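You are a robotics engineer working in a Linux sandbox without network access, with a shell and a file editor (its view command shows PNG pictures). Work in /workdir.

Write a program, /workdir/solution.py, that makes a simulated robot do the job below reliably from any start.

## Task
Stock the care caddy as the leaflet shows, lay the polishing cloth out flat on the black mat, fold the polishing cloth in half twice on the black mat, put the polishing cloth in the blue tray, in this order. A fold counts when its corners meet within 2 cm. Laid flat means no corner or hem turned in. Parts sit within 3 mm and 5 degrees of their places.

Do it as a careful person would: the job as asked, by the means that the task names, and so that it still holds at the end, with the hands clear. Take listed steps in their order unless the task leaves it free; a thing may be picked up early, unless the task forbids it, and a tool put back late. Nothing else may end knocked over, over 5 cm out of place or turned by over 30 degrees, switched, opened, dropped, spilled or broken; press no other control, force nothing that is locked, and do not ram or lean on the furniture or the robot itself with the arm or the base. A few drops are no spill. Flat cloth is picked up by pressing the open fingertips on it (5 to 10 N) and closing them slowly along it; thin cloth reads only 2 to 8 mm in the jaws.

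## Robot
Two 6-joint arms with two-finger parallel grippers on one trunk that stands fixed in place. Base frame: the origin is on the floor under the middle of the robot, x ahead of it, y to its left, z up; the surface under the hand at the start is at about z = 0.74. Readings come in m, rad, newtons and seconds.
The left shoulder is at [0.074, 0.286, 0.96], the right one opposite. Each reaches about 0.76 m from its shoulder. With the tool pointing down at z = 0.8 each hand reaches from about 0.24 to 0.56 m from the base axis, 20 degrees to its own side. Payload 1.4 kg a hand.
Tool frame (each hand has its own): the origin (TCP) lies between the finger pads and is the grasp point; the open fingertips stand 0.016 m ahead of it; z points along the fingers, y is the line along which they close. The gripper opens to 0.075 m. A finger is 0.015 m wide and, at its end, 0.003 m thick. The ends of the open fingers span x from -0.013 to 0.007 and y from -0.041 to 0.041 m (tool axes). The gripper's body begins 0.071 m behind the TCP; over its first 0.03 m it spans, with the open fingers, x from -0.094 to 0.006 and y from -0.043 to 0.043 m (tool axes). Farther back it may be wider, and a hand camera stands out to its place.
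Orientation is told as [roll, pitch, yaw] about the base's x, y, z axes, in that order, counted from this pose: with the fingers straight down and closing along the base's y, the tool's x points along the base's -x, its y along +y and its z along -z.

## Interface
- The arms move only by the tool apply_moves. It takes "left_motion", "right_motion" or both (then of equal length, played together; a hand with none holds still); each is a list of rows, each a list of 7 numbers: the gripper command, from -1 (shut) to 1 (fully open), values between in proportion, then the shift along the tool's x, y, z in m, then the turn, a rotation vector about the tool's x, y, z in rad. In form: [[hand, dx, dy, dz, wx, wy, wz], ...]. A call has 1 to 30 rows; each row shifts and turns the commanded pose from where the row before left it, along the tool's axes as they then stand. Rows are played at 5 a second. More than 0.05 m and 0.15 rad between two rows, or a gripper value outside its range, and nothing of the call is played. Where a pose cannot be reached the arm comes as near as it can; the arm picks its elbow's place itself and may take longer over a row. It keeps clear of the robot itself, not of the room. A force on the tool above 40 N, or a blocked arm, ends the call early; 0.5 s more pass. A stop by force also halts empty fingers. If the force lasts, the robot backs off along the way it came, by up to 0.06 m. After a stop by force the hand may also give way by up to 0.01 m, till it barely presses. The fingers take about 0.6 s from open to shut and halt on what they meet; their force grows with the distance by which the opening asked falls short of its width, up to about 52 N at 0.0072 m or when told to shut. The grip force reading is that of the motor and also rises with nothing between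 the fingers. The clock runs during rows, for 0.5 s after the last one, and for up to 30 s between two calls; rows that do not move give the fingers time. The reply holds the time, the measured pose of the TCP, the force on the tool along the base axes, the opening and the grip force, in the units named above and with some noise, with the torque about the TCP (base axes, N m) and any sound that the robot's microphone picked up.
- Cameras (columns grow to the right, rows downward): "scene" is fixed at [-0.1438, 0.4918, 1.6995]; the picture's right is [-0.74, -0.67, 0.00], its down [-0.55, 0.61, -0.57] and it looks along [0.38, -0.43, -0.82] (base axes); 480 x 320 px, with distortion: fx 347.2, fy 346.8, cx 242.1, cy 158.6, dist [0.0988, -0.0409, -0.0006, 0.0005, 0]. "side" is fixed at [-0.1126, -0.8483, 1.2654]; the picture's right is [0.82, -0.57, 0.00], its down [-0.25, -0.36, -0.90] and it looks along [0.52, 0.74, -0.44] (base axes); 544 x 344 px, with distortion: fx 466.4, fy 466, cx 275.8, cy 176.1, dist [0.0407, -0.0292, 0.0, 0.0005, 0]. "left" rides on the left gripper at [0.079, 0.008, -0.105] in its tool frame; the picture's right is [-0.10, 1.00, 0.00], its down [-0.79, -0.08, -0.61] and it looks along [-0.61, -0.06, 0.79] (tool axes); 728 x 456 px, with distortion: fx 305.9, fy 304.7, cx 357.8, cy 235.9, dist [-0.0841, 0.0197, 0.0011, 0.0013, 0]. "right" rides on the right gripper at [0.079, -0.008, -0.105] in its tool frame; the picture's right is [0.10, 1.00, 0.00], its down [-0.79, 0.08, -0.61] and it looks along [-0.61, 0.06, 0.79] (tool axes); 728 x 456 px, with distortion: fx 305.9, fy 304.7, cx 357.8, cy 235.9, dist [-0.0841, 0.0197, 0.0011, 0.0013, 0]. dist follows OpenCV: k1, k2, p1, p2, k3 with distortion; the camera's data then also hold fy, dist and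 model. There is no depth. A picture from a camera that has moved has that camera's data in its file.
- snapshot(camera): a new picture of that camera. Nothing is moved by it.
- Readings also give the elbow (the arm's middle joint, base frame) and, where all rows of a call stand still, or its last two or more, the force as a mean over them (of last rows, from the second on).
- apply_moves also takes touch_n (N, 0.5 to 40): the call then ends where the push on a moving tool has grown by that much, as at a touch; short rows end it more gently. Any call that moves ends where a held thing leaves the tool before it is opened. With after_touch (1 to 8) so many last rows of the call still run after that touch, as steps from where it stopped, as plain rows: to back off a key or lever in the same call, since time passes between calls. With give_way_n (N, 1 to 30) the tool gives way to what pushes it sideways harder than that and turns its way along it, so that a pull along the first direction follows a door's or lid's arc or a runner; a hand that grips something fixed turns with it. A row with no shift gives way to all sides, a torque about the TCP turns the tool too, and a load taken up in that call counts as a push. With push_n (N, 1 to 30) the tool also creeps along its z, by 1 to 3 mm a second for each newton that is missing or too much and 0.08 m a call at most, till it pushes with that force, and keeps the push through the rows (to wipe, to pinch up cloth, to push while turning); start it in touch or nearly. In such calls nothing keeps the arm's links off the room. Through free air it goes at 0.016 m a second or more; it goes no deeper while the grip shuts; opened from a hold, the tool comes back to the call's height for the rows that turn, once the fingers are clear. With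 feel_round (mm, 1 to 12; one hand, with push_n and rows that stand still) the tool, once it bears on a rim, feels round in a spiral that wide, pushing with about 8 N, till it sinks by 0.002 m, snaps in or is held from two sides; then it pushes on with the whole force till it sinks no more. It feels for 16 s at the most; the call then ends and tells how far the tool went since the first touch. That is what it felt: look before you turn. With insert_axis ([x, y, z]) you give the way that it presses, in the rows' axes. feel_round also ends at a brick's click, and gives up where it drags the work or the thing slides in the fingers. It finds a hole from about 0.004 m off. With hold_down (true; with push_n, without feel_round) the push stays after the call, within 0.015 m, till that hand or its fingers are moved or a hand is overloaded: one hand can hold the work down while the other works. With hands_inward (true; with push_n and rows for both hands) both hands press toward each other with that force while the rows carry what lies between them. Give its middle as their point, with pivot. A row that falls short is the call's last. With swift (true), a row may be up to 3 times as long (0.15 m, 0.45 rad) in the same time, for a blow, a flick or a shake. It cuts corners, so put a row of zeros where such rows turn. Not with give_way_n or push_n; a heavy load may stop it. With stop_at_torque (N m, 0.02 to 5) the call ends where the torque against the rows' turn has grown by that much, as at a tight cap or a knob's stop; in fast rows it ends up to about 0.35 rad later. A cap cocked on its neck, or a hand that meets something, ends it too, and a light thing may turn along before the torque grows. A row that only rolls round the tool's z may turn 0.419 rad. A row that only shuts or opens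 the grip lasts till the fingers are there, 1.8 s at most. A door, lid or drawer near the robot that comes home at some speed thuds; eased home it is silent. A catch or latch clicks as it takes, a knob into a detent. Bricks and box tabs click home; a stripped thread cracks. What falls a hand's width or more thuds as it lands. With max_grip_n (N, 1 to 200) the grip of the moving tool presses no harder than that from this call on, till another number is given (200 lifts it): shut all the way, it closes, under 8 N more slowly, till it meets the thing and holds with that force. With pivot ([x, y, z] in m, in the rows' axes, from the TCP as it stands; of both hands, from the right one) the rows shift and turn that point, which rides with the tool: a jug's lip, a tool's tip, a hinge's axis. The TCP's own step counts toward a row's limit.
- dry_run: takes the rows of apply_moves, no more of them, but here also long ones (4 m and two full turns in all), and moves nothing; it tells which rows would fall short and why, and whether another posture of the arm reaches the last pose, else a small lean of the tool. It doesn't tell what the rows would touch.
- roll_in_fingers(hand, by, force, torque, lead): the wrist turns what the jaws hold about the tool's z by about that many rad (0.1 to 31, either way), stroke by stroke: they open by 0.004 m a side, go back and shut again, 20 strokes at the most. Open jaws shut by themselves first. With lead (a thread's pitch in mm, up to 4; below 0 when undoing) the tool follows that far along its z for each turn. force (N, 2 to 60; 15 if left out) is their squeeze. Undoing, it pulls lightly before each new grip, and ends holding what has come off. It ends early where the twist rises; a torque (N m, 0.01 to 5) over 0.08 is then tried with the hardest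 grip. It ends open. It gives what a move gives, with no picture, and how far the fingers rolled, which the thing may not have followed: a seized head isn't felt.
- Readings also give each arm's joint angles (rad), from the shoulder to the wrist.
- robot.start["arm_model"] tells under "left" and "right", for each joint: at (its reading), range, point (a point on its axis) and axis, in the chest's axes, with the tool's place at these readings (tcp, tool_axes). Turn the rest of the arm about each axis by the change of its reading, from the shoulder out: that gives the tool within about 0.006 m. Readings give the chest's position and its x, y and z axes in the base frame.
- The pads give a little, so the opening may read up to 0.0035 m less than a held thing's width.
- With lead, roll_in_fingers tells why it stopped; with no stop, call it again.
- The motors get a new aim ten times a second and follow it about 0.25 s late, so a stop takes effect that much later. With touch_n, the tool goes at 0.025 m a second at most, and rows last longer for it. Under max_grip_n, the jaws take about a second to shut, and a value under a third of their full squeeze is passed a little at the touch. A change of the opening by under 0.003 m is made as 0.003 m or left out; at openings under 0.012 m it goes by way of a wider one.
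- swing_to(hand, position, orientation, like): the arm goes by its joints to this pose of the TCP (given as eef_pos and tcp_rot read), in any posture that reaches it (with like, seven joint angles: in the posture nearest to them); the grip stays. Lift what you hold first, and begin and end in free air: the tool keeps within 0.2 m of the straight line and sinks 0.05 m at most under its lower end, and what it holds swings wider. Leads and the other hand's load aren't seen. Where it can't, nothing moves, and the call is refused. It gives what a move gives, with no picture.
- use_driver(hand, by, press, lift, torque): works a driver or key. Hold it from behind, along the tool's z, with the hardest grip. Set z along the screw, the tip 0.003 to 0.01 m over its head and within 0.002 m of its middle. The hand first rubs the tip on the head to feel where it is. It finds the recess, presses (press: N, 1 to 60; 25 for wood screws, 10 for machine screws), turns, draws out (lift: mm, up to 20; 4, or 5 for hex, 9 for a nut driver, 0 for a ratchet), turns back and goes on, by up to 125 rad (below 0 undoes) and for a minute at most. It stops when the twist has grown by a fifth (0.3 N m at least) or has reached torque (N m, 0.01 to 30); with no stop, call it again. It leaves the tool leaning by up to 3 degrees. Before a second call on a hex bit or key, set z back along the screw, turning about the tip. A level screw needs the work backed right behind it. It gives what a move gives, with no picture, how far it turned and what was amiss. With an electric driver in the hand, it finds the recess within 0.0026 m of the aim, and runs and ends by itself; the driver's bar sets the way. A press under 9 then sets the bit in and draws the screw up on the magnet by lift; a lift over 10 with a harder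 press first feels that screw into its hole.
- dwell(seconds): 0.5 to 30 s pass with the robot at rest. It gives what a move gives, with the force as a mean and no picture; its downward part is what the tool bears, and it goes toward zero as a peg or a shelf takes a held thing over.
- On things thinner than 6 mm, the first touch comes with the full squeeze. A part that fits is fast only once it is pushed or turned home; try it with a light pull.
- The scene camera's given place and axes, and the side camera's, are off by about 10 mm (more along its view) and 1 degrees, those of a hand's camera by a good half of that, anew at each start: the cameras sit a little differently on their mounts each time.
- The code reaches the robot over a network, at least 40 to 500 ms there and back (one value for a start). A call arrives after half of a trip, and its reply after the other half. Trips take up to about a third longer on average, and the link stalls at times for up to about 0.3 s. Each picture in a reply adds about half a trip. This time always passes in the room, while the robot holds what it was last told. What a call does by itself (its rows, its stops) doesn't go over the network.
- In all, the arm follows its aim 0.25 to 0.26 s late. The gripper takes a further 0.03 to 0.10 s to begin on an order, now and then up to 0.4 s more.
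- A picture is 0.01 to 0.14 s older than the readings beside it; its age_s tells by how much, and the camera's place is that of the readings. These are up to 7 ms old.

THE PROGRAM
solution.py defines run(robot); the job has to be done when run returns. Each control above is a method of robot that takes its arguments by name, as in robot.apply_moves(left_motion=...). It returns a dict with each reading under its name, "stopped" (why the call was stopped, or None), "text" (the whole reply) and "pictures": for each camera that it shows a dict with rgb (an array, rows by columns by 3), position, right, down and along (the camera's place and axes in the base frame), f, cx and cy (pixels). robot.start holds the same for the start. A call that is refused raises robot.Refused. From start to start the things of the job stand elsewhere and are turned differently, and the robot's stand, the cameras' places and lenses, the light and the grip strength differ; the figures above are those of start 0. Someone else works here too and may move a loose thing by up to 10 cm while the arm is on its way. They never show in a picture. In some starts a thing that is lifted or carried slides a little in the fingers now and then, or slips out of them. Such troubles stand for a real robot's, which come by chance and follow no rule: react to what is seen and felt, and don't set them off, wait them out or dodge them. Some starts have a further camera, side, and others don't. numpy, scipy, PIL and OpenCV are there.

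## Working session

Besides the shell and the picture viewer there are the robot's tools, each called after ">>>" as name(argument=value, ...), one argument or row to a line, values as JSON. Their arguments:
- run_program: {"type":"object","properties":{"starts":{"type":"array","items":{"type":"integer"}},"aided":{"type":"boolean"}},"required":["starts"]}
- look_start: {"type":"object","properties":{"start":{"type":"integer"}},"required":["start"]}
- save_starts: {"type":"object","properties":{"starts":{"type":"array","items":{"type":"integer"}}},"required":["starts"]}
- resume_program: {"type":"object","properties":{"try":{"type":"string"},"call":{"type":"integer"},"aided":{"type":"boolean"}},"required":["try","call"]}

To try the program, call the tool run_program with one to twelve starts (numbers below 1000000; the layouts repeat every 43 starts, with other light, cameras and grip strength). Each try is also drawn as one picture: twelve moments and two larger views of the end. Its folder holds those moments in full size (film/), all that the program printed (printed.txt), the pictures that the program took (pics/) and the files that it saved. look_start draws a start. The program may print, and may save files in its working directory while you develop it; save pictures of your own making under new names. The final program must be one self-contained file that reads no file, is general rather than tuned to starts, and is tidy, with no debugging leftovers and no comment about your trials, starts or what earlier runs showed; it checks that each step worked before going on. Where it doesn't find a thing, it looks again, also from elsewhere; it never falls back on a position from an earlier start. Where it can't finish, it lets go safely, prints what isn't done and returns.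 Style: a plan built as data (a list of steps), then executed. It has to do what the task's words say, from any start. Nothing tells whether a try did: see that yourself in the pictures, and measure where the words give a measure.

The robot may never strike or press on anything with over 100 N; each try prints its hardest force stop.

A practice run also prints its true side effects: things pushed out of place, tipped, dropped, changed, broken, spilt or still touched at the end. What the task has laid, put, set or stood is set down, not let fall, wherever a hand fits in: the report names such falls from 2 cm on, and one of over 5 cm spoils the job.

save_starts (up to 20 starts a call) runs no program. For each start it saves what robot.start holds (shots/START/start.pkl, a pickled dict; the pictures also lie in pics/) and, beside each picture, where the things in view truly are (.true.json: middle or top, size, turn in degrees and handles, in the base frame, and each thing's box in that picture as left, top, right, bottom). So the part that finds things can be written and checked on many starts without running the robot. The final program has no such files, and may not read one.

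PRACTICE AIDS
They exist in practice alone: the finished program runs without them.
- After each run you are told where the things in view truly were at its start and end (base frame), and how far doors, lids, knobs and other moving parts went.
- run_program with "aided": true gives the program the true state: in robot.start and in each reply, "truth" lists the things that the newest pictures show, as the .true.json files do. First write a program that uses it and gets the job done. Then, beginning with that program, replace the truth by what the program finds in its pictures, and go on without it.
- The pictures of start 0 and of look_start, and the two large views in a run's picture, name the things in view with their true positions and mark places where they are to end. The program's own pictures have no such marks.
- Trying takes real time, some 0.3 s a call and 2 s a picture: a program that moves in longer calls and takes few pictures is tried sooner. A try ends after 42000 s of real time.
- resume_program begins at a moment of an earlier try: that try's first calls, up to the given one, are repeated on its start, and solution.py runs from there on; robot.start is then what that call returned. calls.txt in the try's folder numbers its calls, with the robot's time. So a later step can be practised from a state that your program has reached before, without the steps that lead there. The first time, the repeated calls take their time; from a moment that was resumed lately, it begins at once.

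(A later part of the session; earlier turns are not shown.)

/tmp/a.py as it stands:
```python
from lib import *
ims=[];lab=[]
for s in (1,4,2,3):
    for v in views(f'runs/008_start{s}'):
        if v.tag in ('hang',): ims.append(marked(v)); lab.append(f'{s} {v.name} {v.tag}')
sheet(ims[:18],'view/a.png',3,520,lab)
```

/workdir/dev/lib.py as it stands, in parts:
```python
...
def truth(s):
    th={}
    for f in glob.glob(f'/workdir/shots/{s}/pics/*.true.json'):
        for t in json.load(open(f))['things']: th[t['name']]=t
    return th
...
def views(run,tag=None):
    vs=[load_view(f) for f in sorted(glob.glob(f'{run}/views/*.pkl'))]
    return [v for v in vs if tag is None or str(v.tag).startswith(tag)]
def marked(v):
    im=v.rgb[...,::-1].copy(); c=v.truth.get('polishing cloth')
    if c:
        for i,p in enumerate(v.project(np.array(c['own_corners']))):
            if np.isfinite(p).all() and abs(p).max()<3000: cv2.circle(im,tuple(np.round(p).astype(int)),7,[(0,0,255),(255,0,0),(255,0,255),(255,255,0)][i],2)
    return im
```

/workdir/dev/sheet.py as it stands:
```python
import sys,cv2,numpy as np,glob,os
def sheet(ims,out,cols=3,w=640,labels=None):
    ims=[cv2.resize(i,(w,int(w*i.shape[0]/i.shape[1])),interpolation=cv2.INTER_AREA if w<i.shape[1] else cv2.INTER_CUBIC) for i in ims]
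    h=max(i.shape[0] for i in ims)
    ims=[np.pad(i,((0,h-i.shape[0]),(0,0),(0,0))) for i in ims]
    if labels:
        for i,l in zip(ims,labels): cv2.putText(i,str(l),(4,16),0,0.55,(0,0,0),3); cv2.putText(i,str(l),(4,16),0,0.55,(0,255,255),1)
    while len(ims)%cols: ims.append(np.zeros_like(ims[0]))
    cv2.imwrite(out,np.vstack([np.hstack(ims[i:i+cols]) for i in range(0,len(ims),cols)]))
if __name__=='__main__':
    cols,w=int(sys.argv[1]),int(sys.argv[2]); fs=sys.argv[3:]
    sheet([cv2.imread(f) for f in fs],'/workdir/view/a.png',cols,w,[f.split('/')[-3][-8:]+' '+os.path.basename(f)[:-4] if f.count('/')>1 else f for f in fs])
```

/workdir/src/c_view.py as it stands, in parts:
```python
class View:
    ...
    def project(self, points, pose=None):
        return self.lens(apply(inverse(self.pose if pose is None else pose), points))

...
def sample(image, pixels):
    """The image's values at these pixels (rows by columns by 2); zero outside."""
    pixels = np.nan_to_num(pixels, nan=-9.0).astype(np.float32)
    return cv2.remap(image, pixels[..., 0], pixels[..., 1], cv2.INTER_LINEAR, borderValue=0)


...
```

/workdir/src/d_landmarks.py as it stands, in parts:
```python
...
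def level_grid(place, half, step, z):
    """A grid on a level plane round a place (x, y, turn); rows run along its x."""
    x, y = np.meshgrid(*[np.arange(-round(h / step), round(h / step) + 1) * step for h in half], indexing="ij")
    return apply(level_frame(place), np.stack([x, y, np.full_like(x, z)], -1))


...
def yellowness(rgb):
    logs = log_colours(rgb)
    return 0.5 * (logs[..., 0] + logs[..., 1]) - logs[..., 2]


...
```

View /workdir/view/a.png

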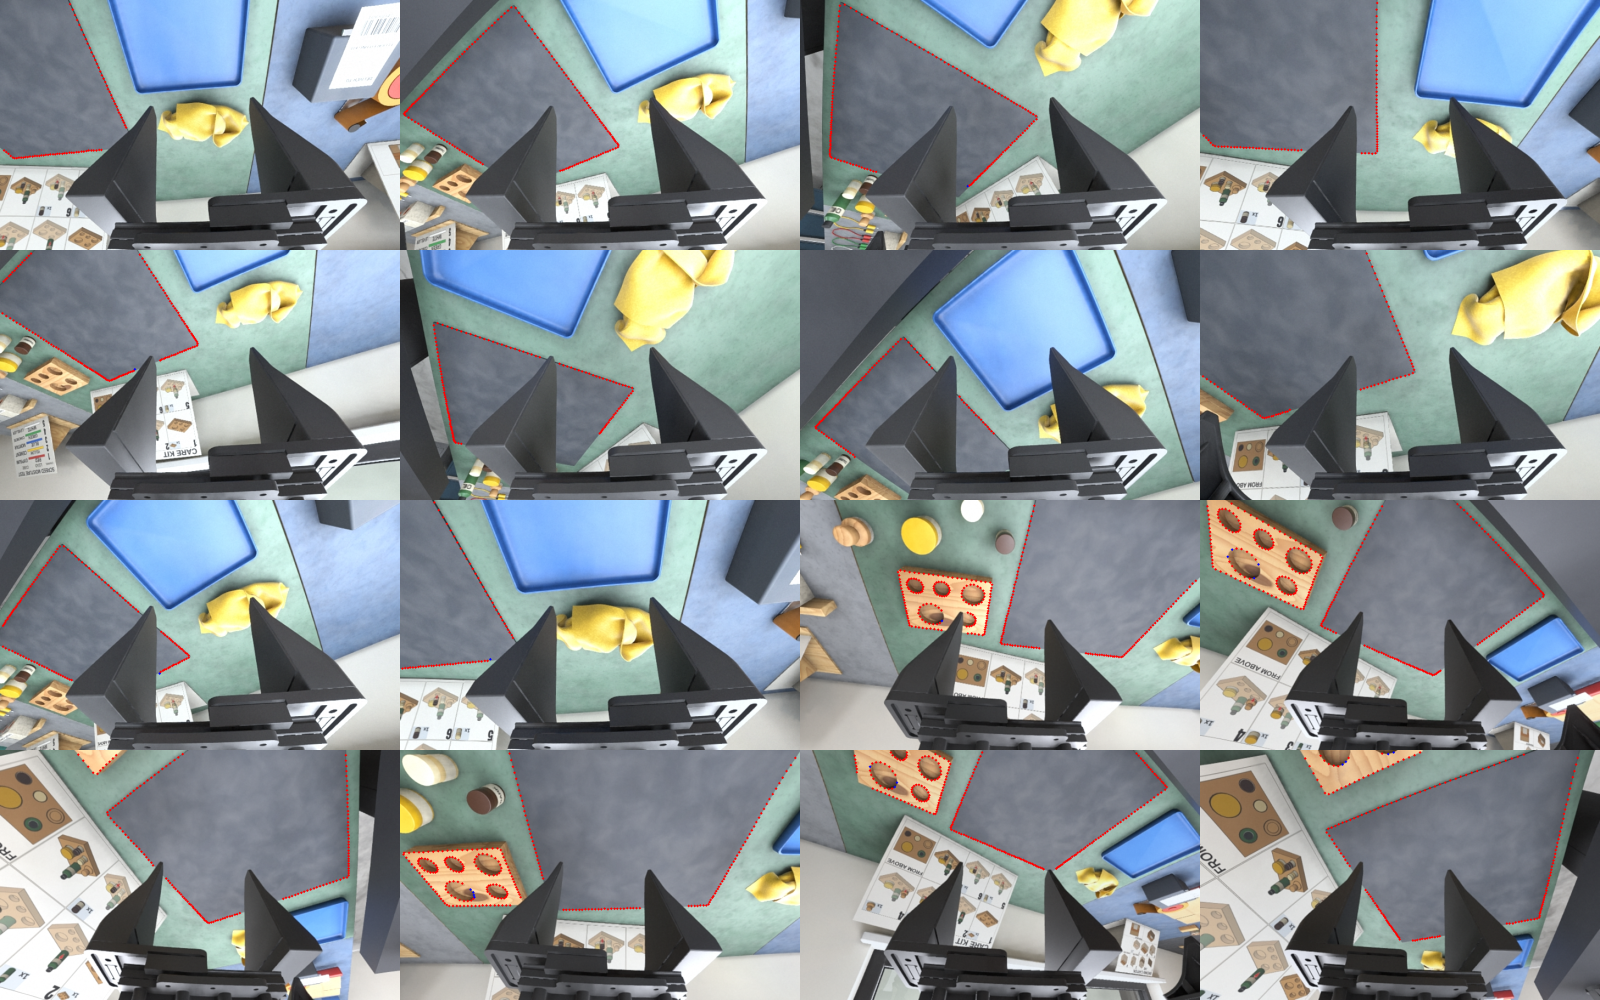

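```bash
cd /workdir && cat > py <<'E'
#!/bin/bash
cd /workdir; PYTHONPATH=/workdir/dev:$PYTHONPATH exec python3 "$@"
E
chmod +x py; ./py /tmp/a.py
```

```text
(no output)
```

View /workdir/view/a.png

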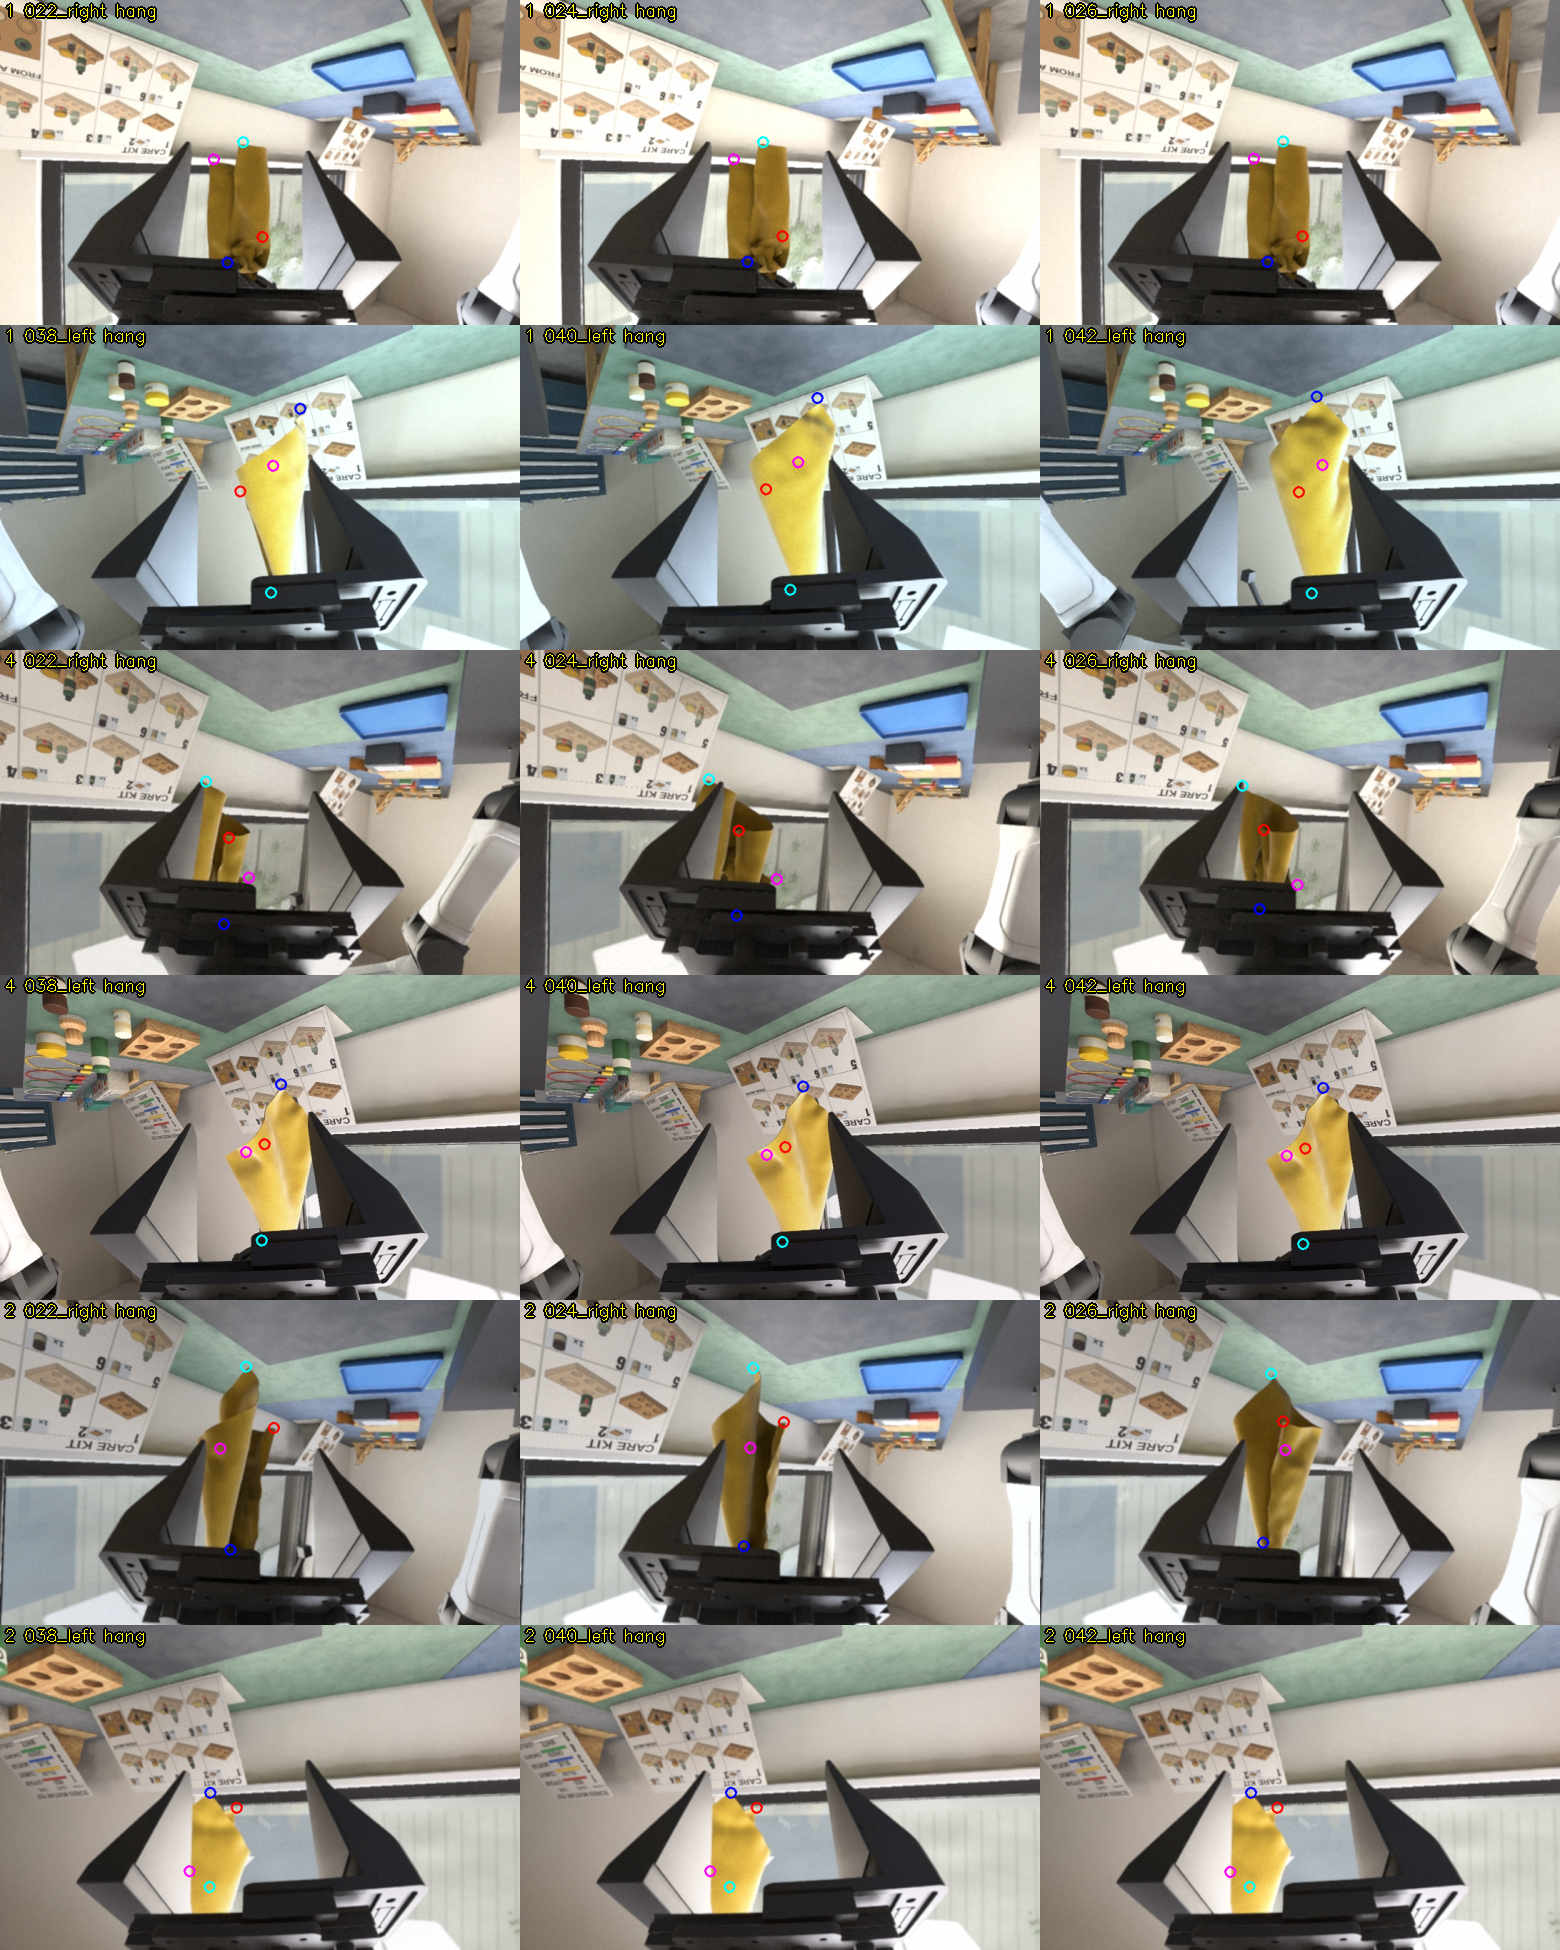

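```bash
cd /workdir && cat > /tmp/a.py <<'E'
from lib import *
ims=[];lab=[]
for s in (8,9,10):
    for v in views(f'runs/008_start{s}'):
        if v.tag in ('heap',) or (v.tag=='kite' and v.side=='left'): ims.append(marked(v)); lab.append(f'{s} {v.name} {v.tag}')
for s in (1,2,3,5):
    for v in views(f'runs/008_start{s}'):
        if v.tag in ('flat',) and v.side=='left': ims.append(marked(v)); lab.append(f'{s} {v.name} {v.tag}')
sheet(ims,'view/a.png',4,480,lab)
E
./py /tmp/a.py; for s in 2 3 5 8 10; do echo == $s; grep -v note runs/008_start$s/log.txt | grep -v turn | cut -c1-230; done
```

```text
== 2
[12 t16.3 r33] mat [0.348 0.132 0.017] [0.353, 0.13, 0.744] 10 [-0.909 -0.432 -0.535  1.943 -0.44   0.633] [ 1.283 -1.033  0.08  -0.913  1.09  -2.334]
[17 t26.6 r66] touch [0.564 0.427 0.748] [0.564 0.425 0.74 ] [-0.9 -1.2  0.6]
[19 t30.9 r101] picked L [0.569 0.427 0.808] 0.0017 R [ 0.269 -0.12   0.984] 0.075 [[0.508, 0.491, 0.741], [0.571, 0.395, 0.77], [0.513, 0.472, 0.779], [0.604, 0.571, 0.741]] 0.23
[20 t35.4 r133] hung L [0.448 0.149 1.189] 0.0017 R [ 0.269 -0.12   0.984] 0.075 [[0.411, 0.145, 0.935], [0.459, 0.126, 1.145], [0.498, 0.165, 0.98], [0.465, 0.147, 0.844]] 0.15
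[32 t60.7 r280] air grasp L [0.448 0.151 1.188] 0.0017 R [0.473 0.138 0.856] 0.0019 [[0.403, 0.138, 0.936], [0.456, 0.126, 1.144], [0.496, 0.173, 0.977], [0.468, 0.122, 0.844]] 0.13
[36 t69.8 r340] hung2 L [0.289 0.416 1.067] 0.0745 R [0.451 0.123 1.19 ] 0.0019 [[0.478, 0.158, 1.046], [0.405, 0.153, 1.017], [0.463, 0.061, 1.163], [0.446, 0.111, 1.18]] 0.13
[48 t85.0 r457] air grasp L [0.491 0.147 1.058] 0.0 R [0.452 0.124 1.191] 0.0019 [[0.488, 0.139, 1.041], [0.483, 0.143, 1.022], [0.464, 0.066, 1.163], [0.446, 0.112, 1.18]] 0.12
[49 t87.5 r475] curtain L [0.441 0.229 1.079] 0.0 R [0.44  0.033 1.078] 0.0019 [[0.516, 0.072, 0.931], [0.466, 0.098, 0.898], [0.448, -0.009, 1.049], [0.427, 0.027, 1.075]] 0.14
[52 t92.8 r513] laid L [0.242 0.237 0.78 ] 0.0 R [0.237 0.023 0.78 ] 0.0019 [[0.439, 0.078, 0.745], [0.424, 0.079, 0.745], [0.341, -0.004, 0.752], [0.228, 0.014, 0.781]] 0.2
[59 t98.5 r542] flat L [0.237 0.239 0.822] 0.0 R [0.232 0.018 0.874] 0.0 [[0.439, 0.078, 0.745], [0.424, 0.079, 0.745], [0.346, -0.005, 0.753], [0.233, 0.004, 0.746]] 0.26
== 3
[12 t15.5 r32] mat [ 0.466  0.025 -0.02 ] [0.453, 0.03, 0.744] 10 [-0.129 -0.897 -1.088 -2.615 -0.461  1.418] [-1.173 -0.568 -1.214 -0.474 -0.69   0.99 ]
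[17 t26.5 r70] touch [0.589 0.288 0.748] [0.588 0.288 0.74 ] [ 0.5 -0.1  1.6]
[19 t35.1 r176] picked L [0.59  0.288 0.804] 0.0045 R [ 0.27  -0.225  0.983] 0.0749 [[0.594, 0.311, 0.741], [0.594, 0.263, 0.774], [0.547, 0.342, 0.745], [0.686, 0.441, 0.741]] 0.21
[20 t39.5 r209] hung L [0.474 0.039 1.191] 0.0045 R [ 0.27  -0.225  0.983] 0.0749 [[0.477, -0.012, 1.089], [0.46, -0.004, 1.187], [0.547, -0.014, 1.026], [0.449, 0.052, 0.951]] 0.12
[32 t60.9 r359] air grasp L [0.473 0.038 1.186] 0.0042 R [0.457 0.051 0.948] 0.0016 [[0.446, -0.019, 1.071], [0.437, 0.006, 1.18], [0.508, -0.029, 1.007], [0.449, 0.058, 0.941]] 0.12
[36 t69.6 r422] hung2 L [0.292 0.306 1.069] 0.0749 R [0.476 0.015 1.19 ] 0.0016 [[0.417, 0.033, 1.015], [0.531, 0.027, 0.864], [0.448, 0.037, 0.946], [0.468, 0.027, 1.183]] 0.14
[48 t86.7 r521] air grasp L [0.436 0.023 1.027] 0.0 R [0.476 0.016 1.189] 0.0016 [[0.42, 0.038, 1.012], [0.519, 0.025, 0.861], [0.451, 0.041, 0.944], [0.468, 0.028, 1.181]] 0.15
[49 t89.2 r536] curtain L [0.467 0.126 1.083] 0.0 R [ 0.467 -0.074  1.078] 0.0016 [[0.407, -0.059, 0.9], [0.522, -0.068, 0.746], [0.444, -0.055, 0.83], [0.459, -0.064, 1.069]] 0.15
[52 t94.9 r566] laid L [0.346 0.131 0.767] 0.0 R [ 0.344 -0.077  0.767] 0.0016 [[0.429, -0.101, 0.757], [0.542, -0.067, 0.751], [0.549, -0.074, 0.745], [0.334, -0.077, 0.758]] 0.33
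[59 t101.3 r598] flat L [0.398 0.154 1.036] 0.0 R [ 0.399 -0.104  1.034] 0.0 [[0.429, -0.103, 0.756], [0.541, -0.067, 0.748], [0.549, -0.074, 0.745], [0.335, -0.066, 0.752]] 0.34
== 5
[12 t16.9 r36] mat [ 0.366 -0.066  0.011] [0.353, -0.07, 0.744] 10 [ 0.142 -0.28  -0.964 -1.38   2.45   0.024] [ 0.604 -0.607 -1.243 -2.261 -0.311 -3.194]
[17 t28.4 r68] touch [0.482 0.216 0.746] [0.483 0.217 0.74 ] [ 0.4 -0.5  1.8]
[19 t37.3 r142] picked L [0.486 0.216 0.798] 0.0022 R [ 0.27  -0.315  0.984] 0.075 [[0.428, 0.272, 0.741], [0.487, 0.181, 0.781], [0.438, 0.224, 0.79], [0.534, 0.379, 0.742]] 0.23
[20 t41.9 r176] hung L [ 0.442 -0.057  1.191] 0.0021 R [ 0.27  -0.315  0.984] 0.075 [[0.523, -0.078, 1.049], [0.43, -0.099, 1.194], [0.486, -0.038, 0.997], [0.388, -0.038, 0.88]] 0.11
[32 t56.4 r268] air grasp L [ 0.441 -0.058  1.188] 0.0021 R [ 0.252 -0.197  0.988] 0.0 [[0.523, -0.087, 1.046], [0.429, -0.1, 1.19], [0.504, -0.05, 0.994], [0.393, -0.044, 0.876]] 0.11
[36 t65.9 r298] hung2 L [0.293 0.212 1.069] 0.0746 R [ 0.452 -0.08   1.191] 0.0 [[0.519, -0.115, 0.755], [0.503, -0.1, 0.771], [0.552, -0.061, 0.741], [0.379, -0.027, 0.746]] 0.19
[48 t87.4 r338] air grasp L [ 0.372 -0.022  0.764] 0.0 R [ 0.452 -0.081  1.19 ] 0.0 [[0.519, -0.115, 0.755], [0.503, -0.1, 0.771], [0.552, -0.061, 0.741], [0.379, -0.027, 0.746]] 0.19
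[49 t90.6 r343] curtain L [0.436 0.039 1.081] 0.0 R [ 0.442 -0.167  1.077] 0.0 [[0.519, -0.115, 0.755], [0.503, -0.1, 0.771], [0.552, -0.061, 0.741], [0.379, -0.027, 0.746]] 0.19
[52 t96.3 r353] laid L [0.256 0.04  0.779] 0.0 R [ 0.249 -0.175  0.775] 0.0 [[0.519, -0.115, 0.755], [0.503, -0.1, 0.771], [0.552, -0.061, 0.741], [0.379, -0.027, 0.746]] 0.19
[59 t103.2 r371] flat L [0.296 0.064 1.029] 0.0 R [ 0.294 -0.197  1.029] 0.0 [[0.519, -0.115, 0.755], [0.503, -0.1, 0.771], [0.552, -0.061, 0.741], [0.379, -0.027, 0.746]] 0.19
== 8
[12 t11.9 r32] mat [ 0.455 -0.073 -0.01 ] [0.453, -0.07, 0.744] 10 [ 0.012 -0.371 -0.338  0.489  0.203  2.489] [-0.566 -0.601 -0.802  0.795  0.383  1.583]
[17 t20.1 r61] touch [0.62  0.176 0.747] [0.612 0.179 0.74 ] [ 1.4 -1.2  3.4]
[19 t23.3 r93] picked L [0.618 0.178 0.799] 0.0035 R [ 0.269 -0.323  0.983] 0.075 [[0.576, 0.214, 0.741], [0.61, 0.167, 0.776], [0.58, 0.24, 0.815], [0.714, 0.295, 0.742]] 0.21
[26 t39.9 r215] kite L [0.382 0.054 1.034] 0.0 R [ 0.387 -0.202  1.034] 0.0 [[0.29, 0.033, 0.771], [0.338, 0.044, 0.755], [0.336, 0.14, 0.775], [0.417, 0.038, 0.745]] 0.21
[30 t47.1 r226] touch [0.358 0.038 0.86 ] [0.348 0.124 0.744] [-0.7 -1.4 -0.1]
[32 t48.8 r229] picked 2 L [0.27  0.175 0.978] 0.0 R [0.359 0.04  0.87 ] 0.0373 [[0.29, 0.033, 0.771], [0.338, 0.044, 0.755], [0.336, 0.14, 0.775], [0.417, 0.038, 0.745]] 0.21
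[33 t49.7 r231] hung L [0.27  0.175 0.978] 0.0 R [0.359 0.04  0.87 ] 0.0373 [[0.29, 0.033, 0.771], [0.338, 0.044, 0.755], [0.336, 0.14, 0.775], [0.417, 0.038, 0.745]] 0.21
[39 t56.1 r244] kite L [0.385 0.056 1.035] 0.0 R [ 0.388 -0.201  1.031] 0.0 [[0.29, 0.033, 0.771], [0.338, 0.044, 0.755], [0.336, 0.14, 0.775], [0.417, 0.038, 0.745]] 0.21
[43 t62.9 r271] touch [0.413 0.048 0.752] [0.404 0.053 0.744] [ 0.2 -0.3  1.7]
[45 t71.3 r342] picked 3 L [0.413 0.047 0.804] 0.0035 R [ 0.273 -0.322  0.984] 0.0 [[0.274, 0.05, 0.769], [0.318, 0.056, 0.77], [0.362, 0.147, 0.742], [0.42, 0.041, 0.745]] 0.18
[46 t75.0 r376] hung L [ 0.497 -0.08   1.136] 0.0035 R [ 0.273 -0.323  0.984] 0.0 [[0.443, -0.118, 0.935], [0.505, -0.044, 0.881], [0.505, -0.119, 0.994], [0.512, -0.132, 1.105]] 0.14
[52 t83.7 r444] kite L [0.384 0.055 1.039] 0.0 R [ 0.388 -0.201  1.032] 0.0 [[0.434, -0.007, 0.751], [0.408, -0.011, 0.747], [0.456, -0.03, 0.756], [0.382, 0.043, 0.75]] 0.22
== 10
[12 t12.8 r28] mat [ 0.448 -0.124 -0.008] [0.453, -0.12, 0.744] 10 [ 0.541 -0.111 -0.544  1.585  0.835  1.796] [-0.658  0.323 -1.203  3.174 -0.47  -3.777]
[17 t21.6 r60] touch [0.587 0.183 0.75 ] [0.583 0.183 0.74 ] [0.5 0.1 1.1]
[19 t29.9 r124] picked L [0.587 0.182 0.802] 0.0037 R [ 0.269 -0.373  0.983] 0.075 [[0.563, 0.25, 0.741], [0.582, 0.146, 0.796], [0.56, 0.179, 0.824], [0.713, 0.299, 0.741]] 0.25
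[26 t42.5 r202] kite L [0.378 0.001 1.027] 0.0 R [ 0.382 -0.252  1.036] 0.0 [[0.588, -0.185, 0.745], [0.354, -0.045, 0.746], [0.324, 0.043, 0.756], [0.412, -0.107, 0.758]] 0.31
[30 t50.1 r221] touch [ 0.572 -0.17   0.751] [ 0.573 -0.172  0.744] [-2.  -0.6  0.6]
[32 t53.7 r245] picked 0 L [0.269 0.129 0.98 ] 0.0 R [ 0.575 -0.168  0.805] 0.0018 [[0.602, -0.172, 0.785], [0.36, -0.052, 0.746], [0.324, 0.039, 0.757], [0.421, -0.113, 0.758]] 0.3
[33 t57.8 r272] hung L [0.269 0.129 0.98 ] 0.0 R [ 0.493 -0.12   1.133] 0.0018 [[0.52, -0.097, 1.126], [0.53, -0.124, 0.87], [0.477, -0.07, 0.783], [0.508, -0.115, 0.919]] 0.09
[39 t66.4 r319] kite L [0.381 0.002 1.036] 0.0 R [ 0.378 -0.253  1.035] 0.0 [[0.355, -0.305, 0.755], [0.487, -0.13, 0.745], [0.472, -0.014, 0.745], [0.404, -0.179, 0.757]] 0.27
[43 t74.3 r336] touch [ 0.469 -0.033  0.75 ] [ 0.462 -0.031  0.744] [-0.1  0.9  0.4]
[45 t77.6 r355] picked 2 L [ 0.468 -0.032  0.799] 0.0021 R [ 0.271 -0.373  0.984] 0.0 [[0.355, -0.305, 0.755], [0.484, -0.127, 0.745], [0.48, -0.02, 0.799], [0.404, -0.178, 0.756]] 0.26
[46 t83.1 r394] hung L [ 0.494 -0.132  1.129] 0.0019 R [ 0.271 -0.374  0.984] 0.0 [[0.48, -0.19, 0.806], [0.529, -0.102, 0.918], [0.495, -0.124, 1.121], [0.567, -0.141, 0.915]] 0.1
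[52 t92.0 r443] kite L [0.38  0.003 1.03 ] 0.0 R [ 0.38  -0.251  1.036] 0.0 [[0.474, -0.237, 0.764], [0.47, -0.108, 0.745], [0.357, 0.022, 0.752], [0.491, -0.16, 0.745]] 0.29
```

View /workdir/view/a.png

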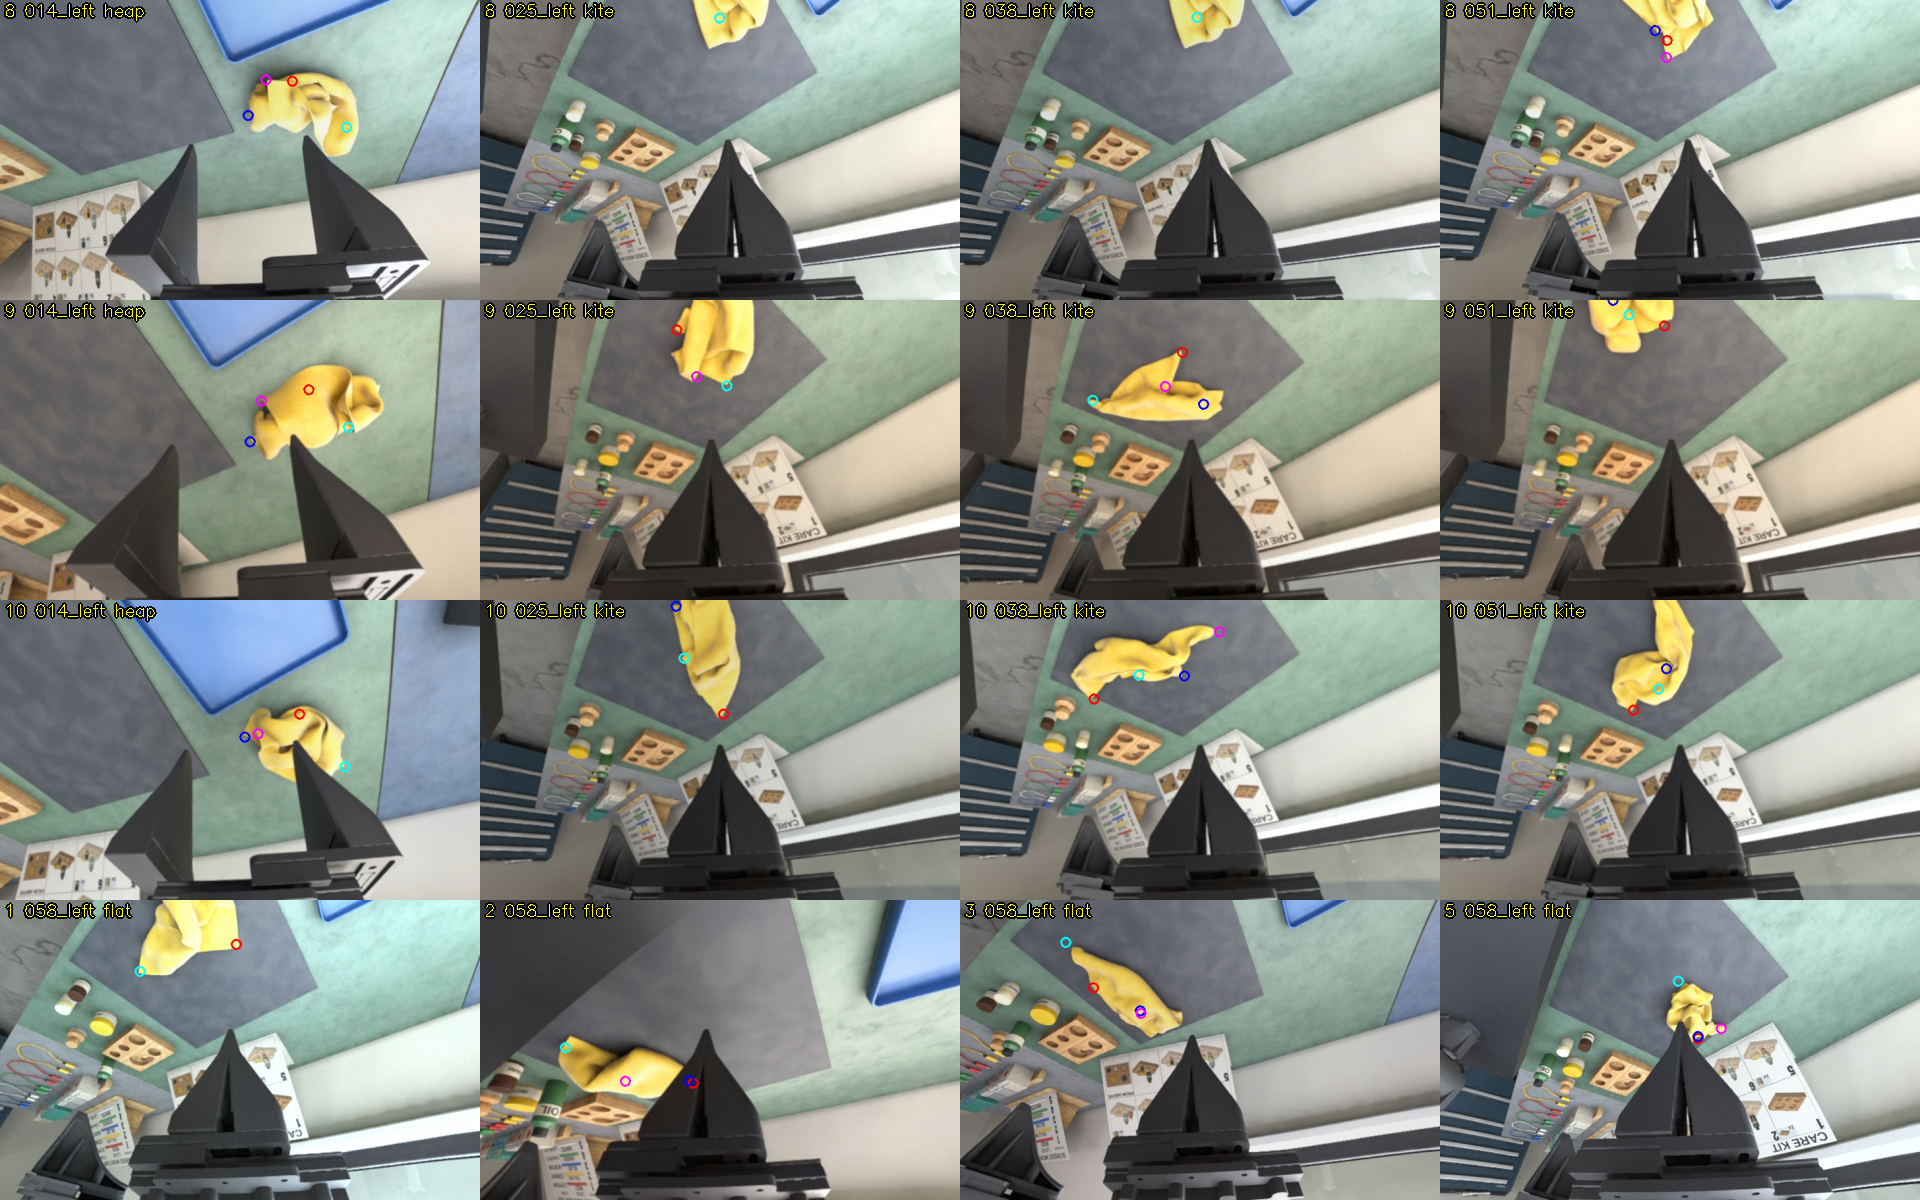

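```bash
cd /workdir && cat > /tmp/a.py <<'E'
from lib import *
import re
best={}
for f in glob.glob('runs/008*/log.txt'):
    s=f.split('start')[1].split('/')[0]
    D=np.zeros((4,4))
    for l in open(f):
        m=re.search(r'(\[\[.*\]\])',l)
        if m:
            k=np.array(eval(m.group(1))); D=np.maximum(D,np.linalg.norm(k[:,None]-k,axis=2))
    print(s,'01 %.3f 23 %.3f | 12 %.3f 03 %.3f | 02 %.3f 13 %.3f'%(D[0,1],D[2,3],D[1,2],D[0,3],D[0,2],D[1,3]))
print(truth(0)['polishing cloth']); print(truth(0)['black mat'])
vs=views('runs/008_start3')+views('runs/008_start9')
a=[v for v in vs if v.tag in('laid',)]; b=[v for v in vs if v.tag=='approach']
sheet([marked(v) for v in a+b],'view/a.png',2,728,[v.name for v in a+b])
E
./py /tmp/a.py
```

```text
8 01 0.111 23 0.162 | 12 0.136 03 0.184 | 02 0.134 13 0.241
10 01 0.273 23 0.226 | 12 0.207 03 0.208 | 02 0.350 13 0.209
0 01 0.167 23 0.235 | 12 0.267 03 0.141 | 02 0.318 13 0.219
3 01 0.192 23 0.240 | 12 0.190 03 0.177 | 02 0.124 13 0.329
5 01 0.174 23 0.189 | 12 0.216 03 0.220 | 02 0.075 13 0.323
1 01 0.180 23 0.222 | 12 0.187 03 0.244 | 02 0.161 13 0.318
2 01 0.217 23 0.145 | 12 0.186 03 0.223 | 02 0.158 13 0.302
4 01 0.147 23 0.213 | 12 0.213 03 0.236 | 02 0.192 13 0.263
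9 01 0.204 23 0.275 | 12 0.209 03 0.277 | 02 0.169 13 0.395
{'name': 'polishing cloth', 'centre': [0.533, 0.367, 0.763], 'corners': [[0.568, 0.28, 0.741], [0.594, 0.466, 0.774], [0.507, 0.444, 0.746], [0.49, 0.31, 0.763]], 'top_z': 0.802, 'own_corners': [[0.502, 0.348, 0.741], [0.568, 0.28, 0.741], [0.49, 0.31, 0.763], [0.569, 0.472, 0.741]], 'lies_open': 0.2, 'box': [506, 234, 614, 306]}
{'name': 'black mat', 'top': [0.353, 0.03, 0.744], 'size': [0.38, 0.37], 'yaw': -90.0}
```

View /workdir/view/a.png

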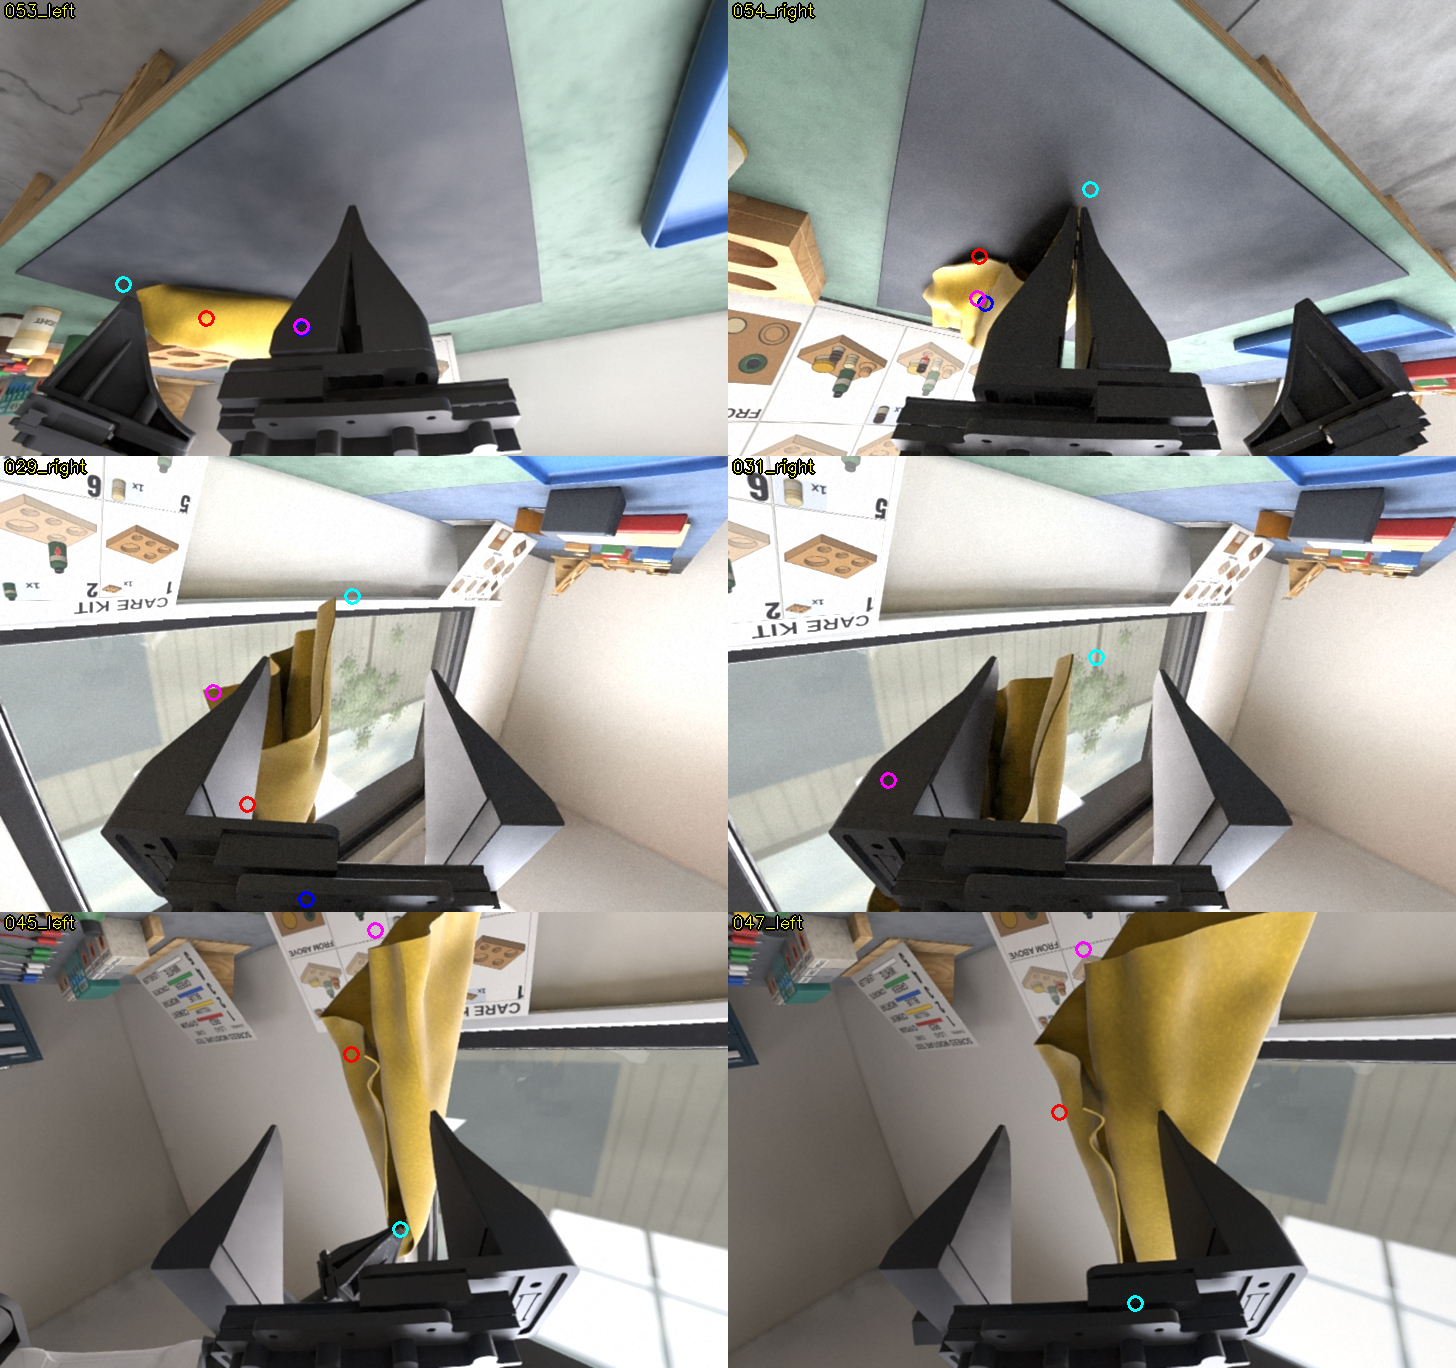

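```bash
cd /workdir && cat > /tmp/a.py <<'E'
from lib import *
for s in (0,1,2,3,4,5,8,9,10):
    out=[]
    for v in views(f'runs/008_start{s}'):
        if v.tag in('heap','kite','flat'):
            t=v.truth['polishing cloth']; c=t['centre']
            g=level_grid([c[0],c[1],0],(0.25,0.25),0.002,c[2])
            px=v.project(g); y=sample(yellowness(v.rgb),px)>0.5
            lab,n=ndimage.label(y); 
            if n==0: continue
            m=lab==np.argmax(np.bincount(lab.ravel())[1:])+1
            bad=ndimage.binary_dilation(m,iterations=2)&((sample((~v.hidden).astype(np.float32),px)<.9))
            if not bad.any(): out.append('%s %.3f(%.2f)'%(v.tag,math.sqrt(m.sum()*4e-6/t['lies_open']),t['lies_open']))
    print(s,out)
E
./py /tmp/a.py; grep -v note runs/008_start9/log.txt | cut -c1-230
```

```text
0 []
1 ['heap 0.157(0.21)', 'flat 0.254(0.30)']
2 ['flat 0.189(0.26)']
3 ['flat 0.256(0.34)']
4 ['flat 0.255(0.36)']
5 []
8 ['heap 0.180(0.18)', 'kite 0.217(0.21)', 'kite 0.223(0.21)', 'kite 0.236(0.22)']
9 ['kite 0.288(0.30)', 'kite 0.283(0.33)']
10 ['kite 0.273(0.31)', 'kite 0.257(0.27)', 'kite 0.258(0.29)']
[12 t15.4 r36] mat [ 0.4   -0.119  0.005] [0.403, -0.12, 0.744] 10 [ 0.693 -0.427 -0.66   1.056  1.494 -1.142] [ 0.749 -0.471 -0.894  1.247  1.388 -0.838]
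[17 t24.7 r64] touch [0.553 0.136 0.746] [0.553 0.139 0.74 ] [-1.3  0.5  0.6]
[19 t28.9 r98] picked L [0.555 0.135 0.8  ] 0.0024 R [ 0.269 -0.368  0.984] 0.0751 [[0.512, 0.218, 0.741], [0.557, 0.115, 0.792], [0.494, 0.156, 0.753], [0.608, 0.263, 0.741]] 0.18
[26 t42.2 r178] kite L [0.329 0.009 1.039] 0.0 R [ 0.334 -0.249  1.033] 0.0 [[0.315, -0.056, 0.745], [0.272, 0.015, 0.745], [0.393, -0.114, 0.745], [0.459, -0.095, 0.746]] 0.3
[30 t50.1 r191] touch [ 0.443 -0.085  0.748] [ 0.444 -0.082  0.744] [-0.7 -0.7  0.9]
[32 t54.2 r212] picked 3 L [0.273 0.131 0.985] 0.0 R [ 0.445 -0.083  0.802] 0.0016 [[0.315, -0.056, 0.745], [0.272, 0.015, 0.745], [0.394, -0.114, 0.745], [0.451, -0.088, 0.812]] 0.29
[33 t59.1 r243] hung L [0.273 0.131 0.985] 0.0 R [ 0.444 -0.115  1.136] 0.0016 [[0.381, -0.057, 0.883], [0.494, -0.172, 0.758], [0.376, -0.056, 0.886], [0.443, -0.116, 1.146]] 0.2
[39 t68.3 r290] kite L [0.335 0.008 1.036] 0.0 R [ 0.332 -0.251  1.035] 0.0 [[0.374, -0.057, 0.752], [0.481, -0.129, 0.754], [0.388, -0.143, 0.747], [0.272, -0.264, 0.748]] 0.33
[43 t77.1 r314] touch [ 0.468 -0.141  0.756] [ 0.463 -0.137  0.744] [ 0.6 -1.   2.8]
[45 t86.3 r397] picked 1 L [ 0.467 -0.138  0.808] 0.003 R [ 0.272 -0.372  0.983] 0.0 [[0.374, -0.052, 0.749], [0.479, -0.158, 0.745], [0.403, -0.128, 0.759], [0.291, -0.277, 0.745]] 0.3
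[46 t90.4 r429] hung L [ 0.446 -0.13   1.13 ] 0.003 R [ 0.272 -0.372  0.983] 0.0 [[0.413, -0.061, 0.908], [0.475, -0.152, 1.042], [0.466, -0.061, 1.068], [0.389, -0.091, 0.899]] 0.11
[52 t100.2 r487] kite L [0.33  0.009 1.032] 0.0 R [ 0.333 -0.248  1.034] 0.0 [[0.351, -0.022, 0.747], [0.266, -0.027, 0.775], [0.309, 0.105, 0.741], [0.295, -0.042, 0.745]] 0.23
```

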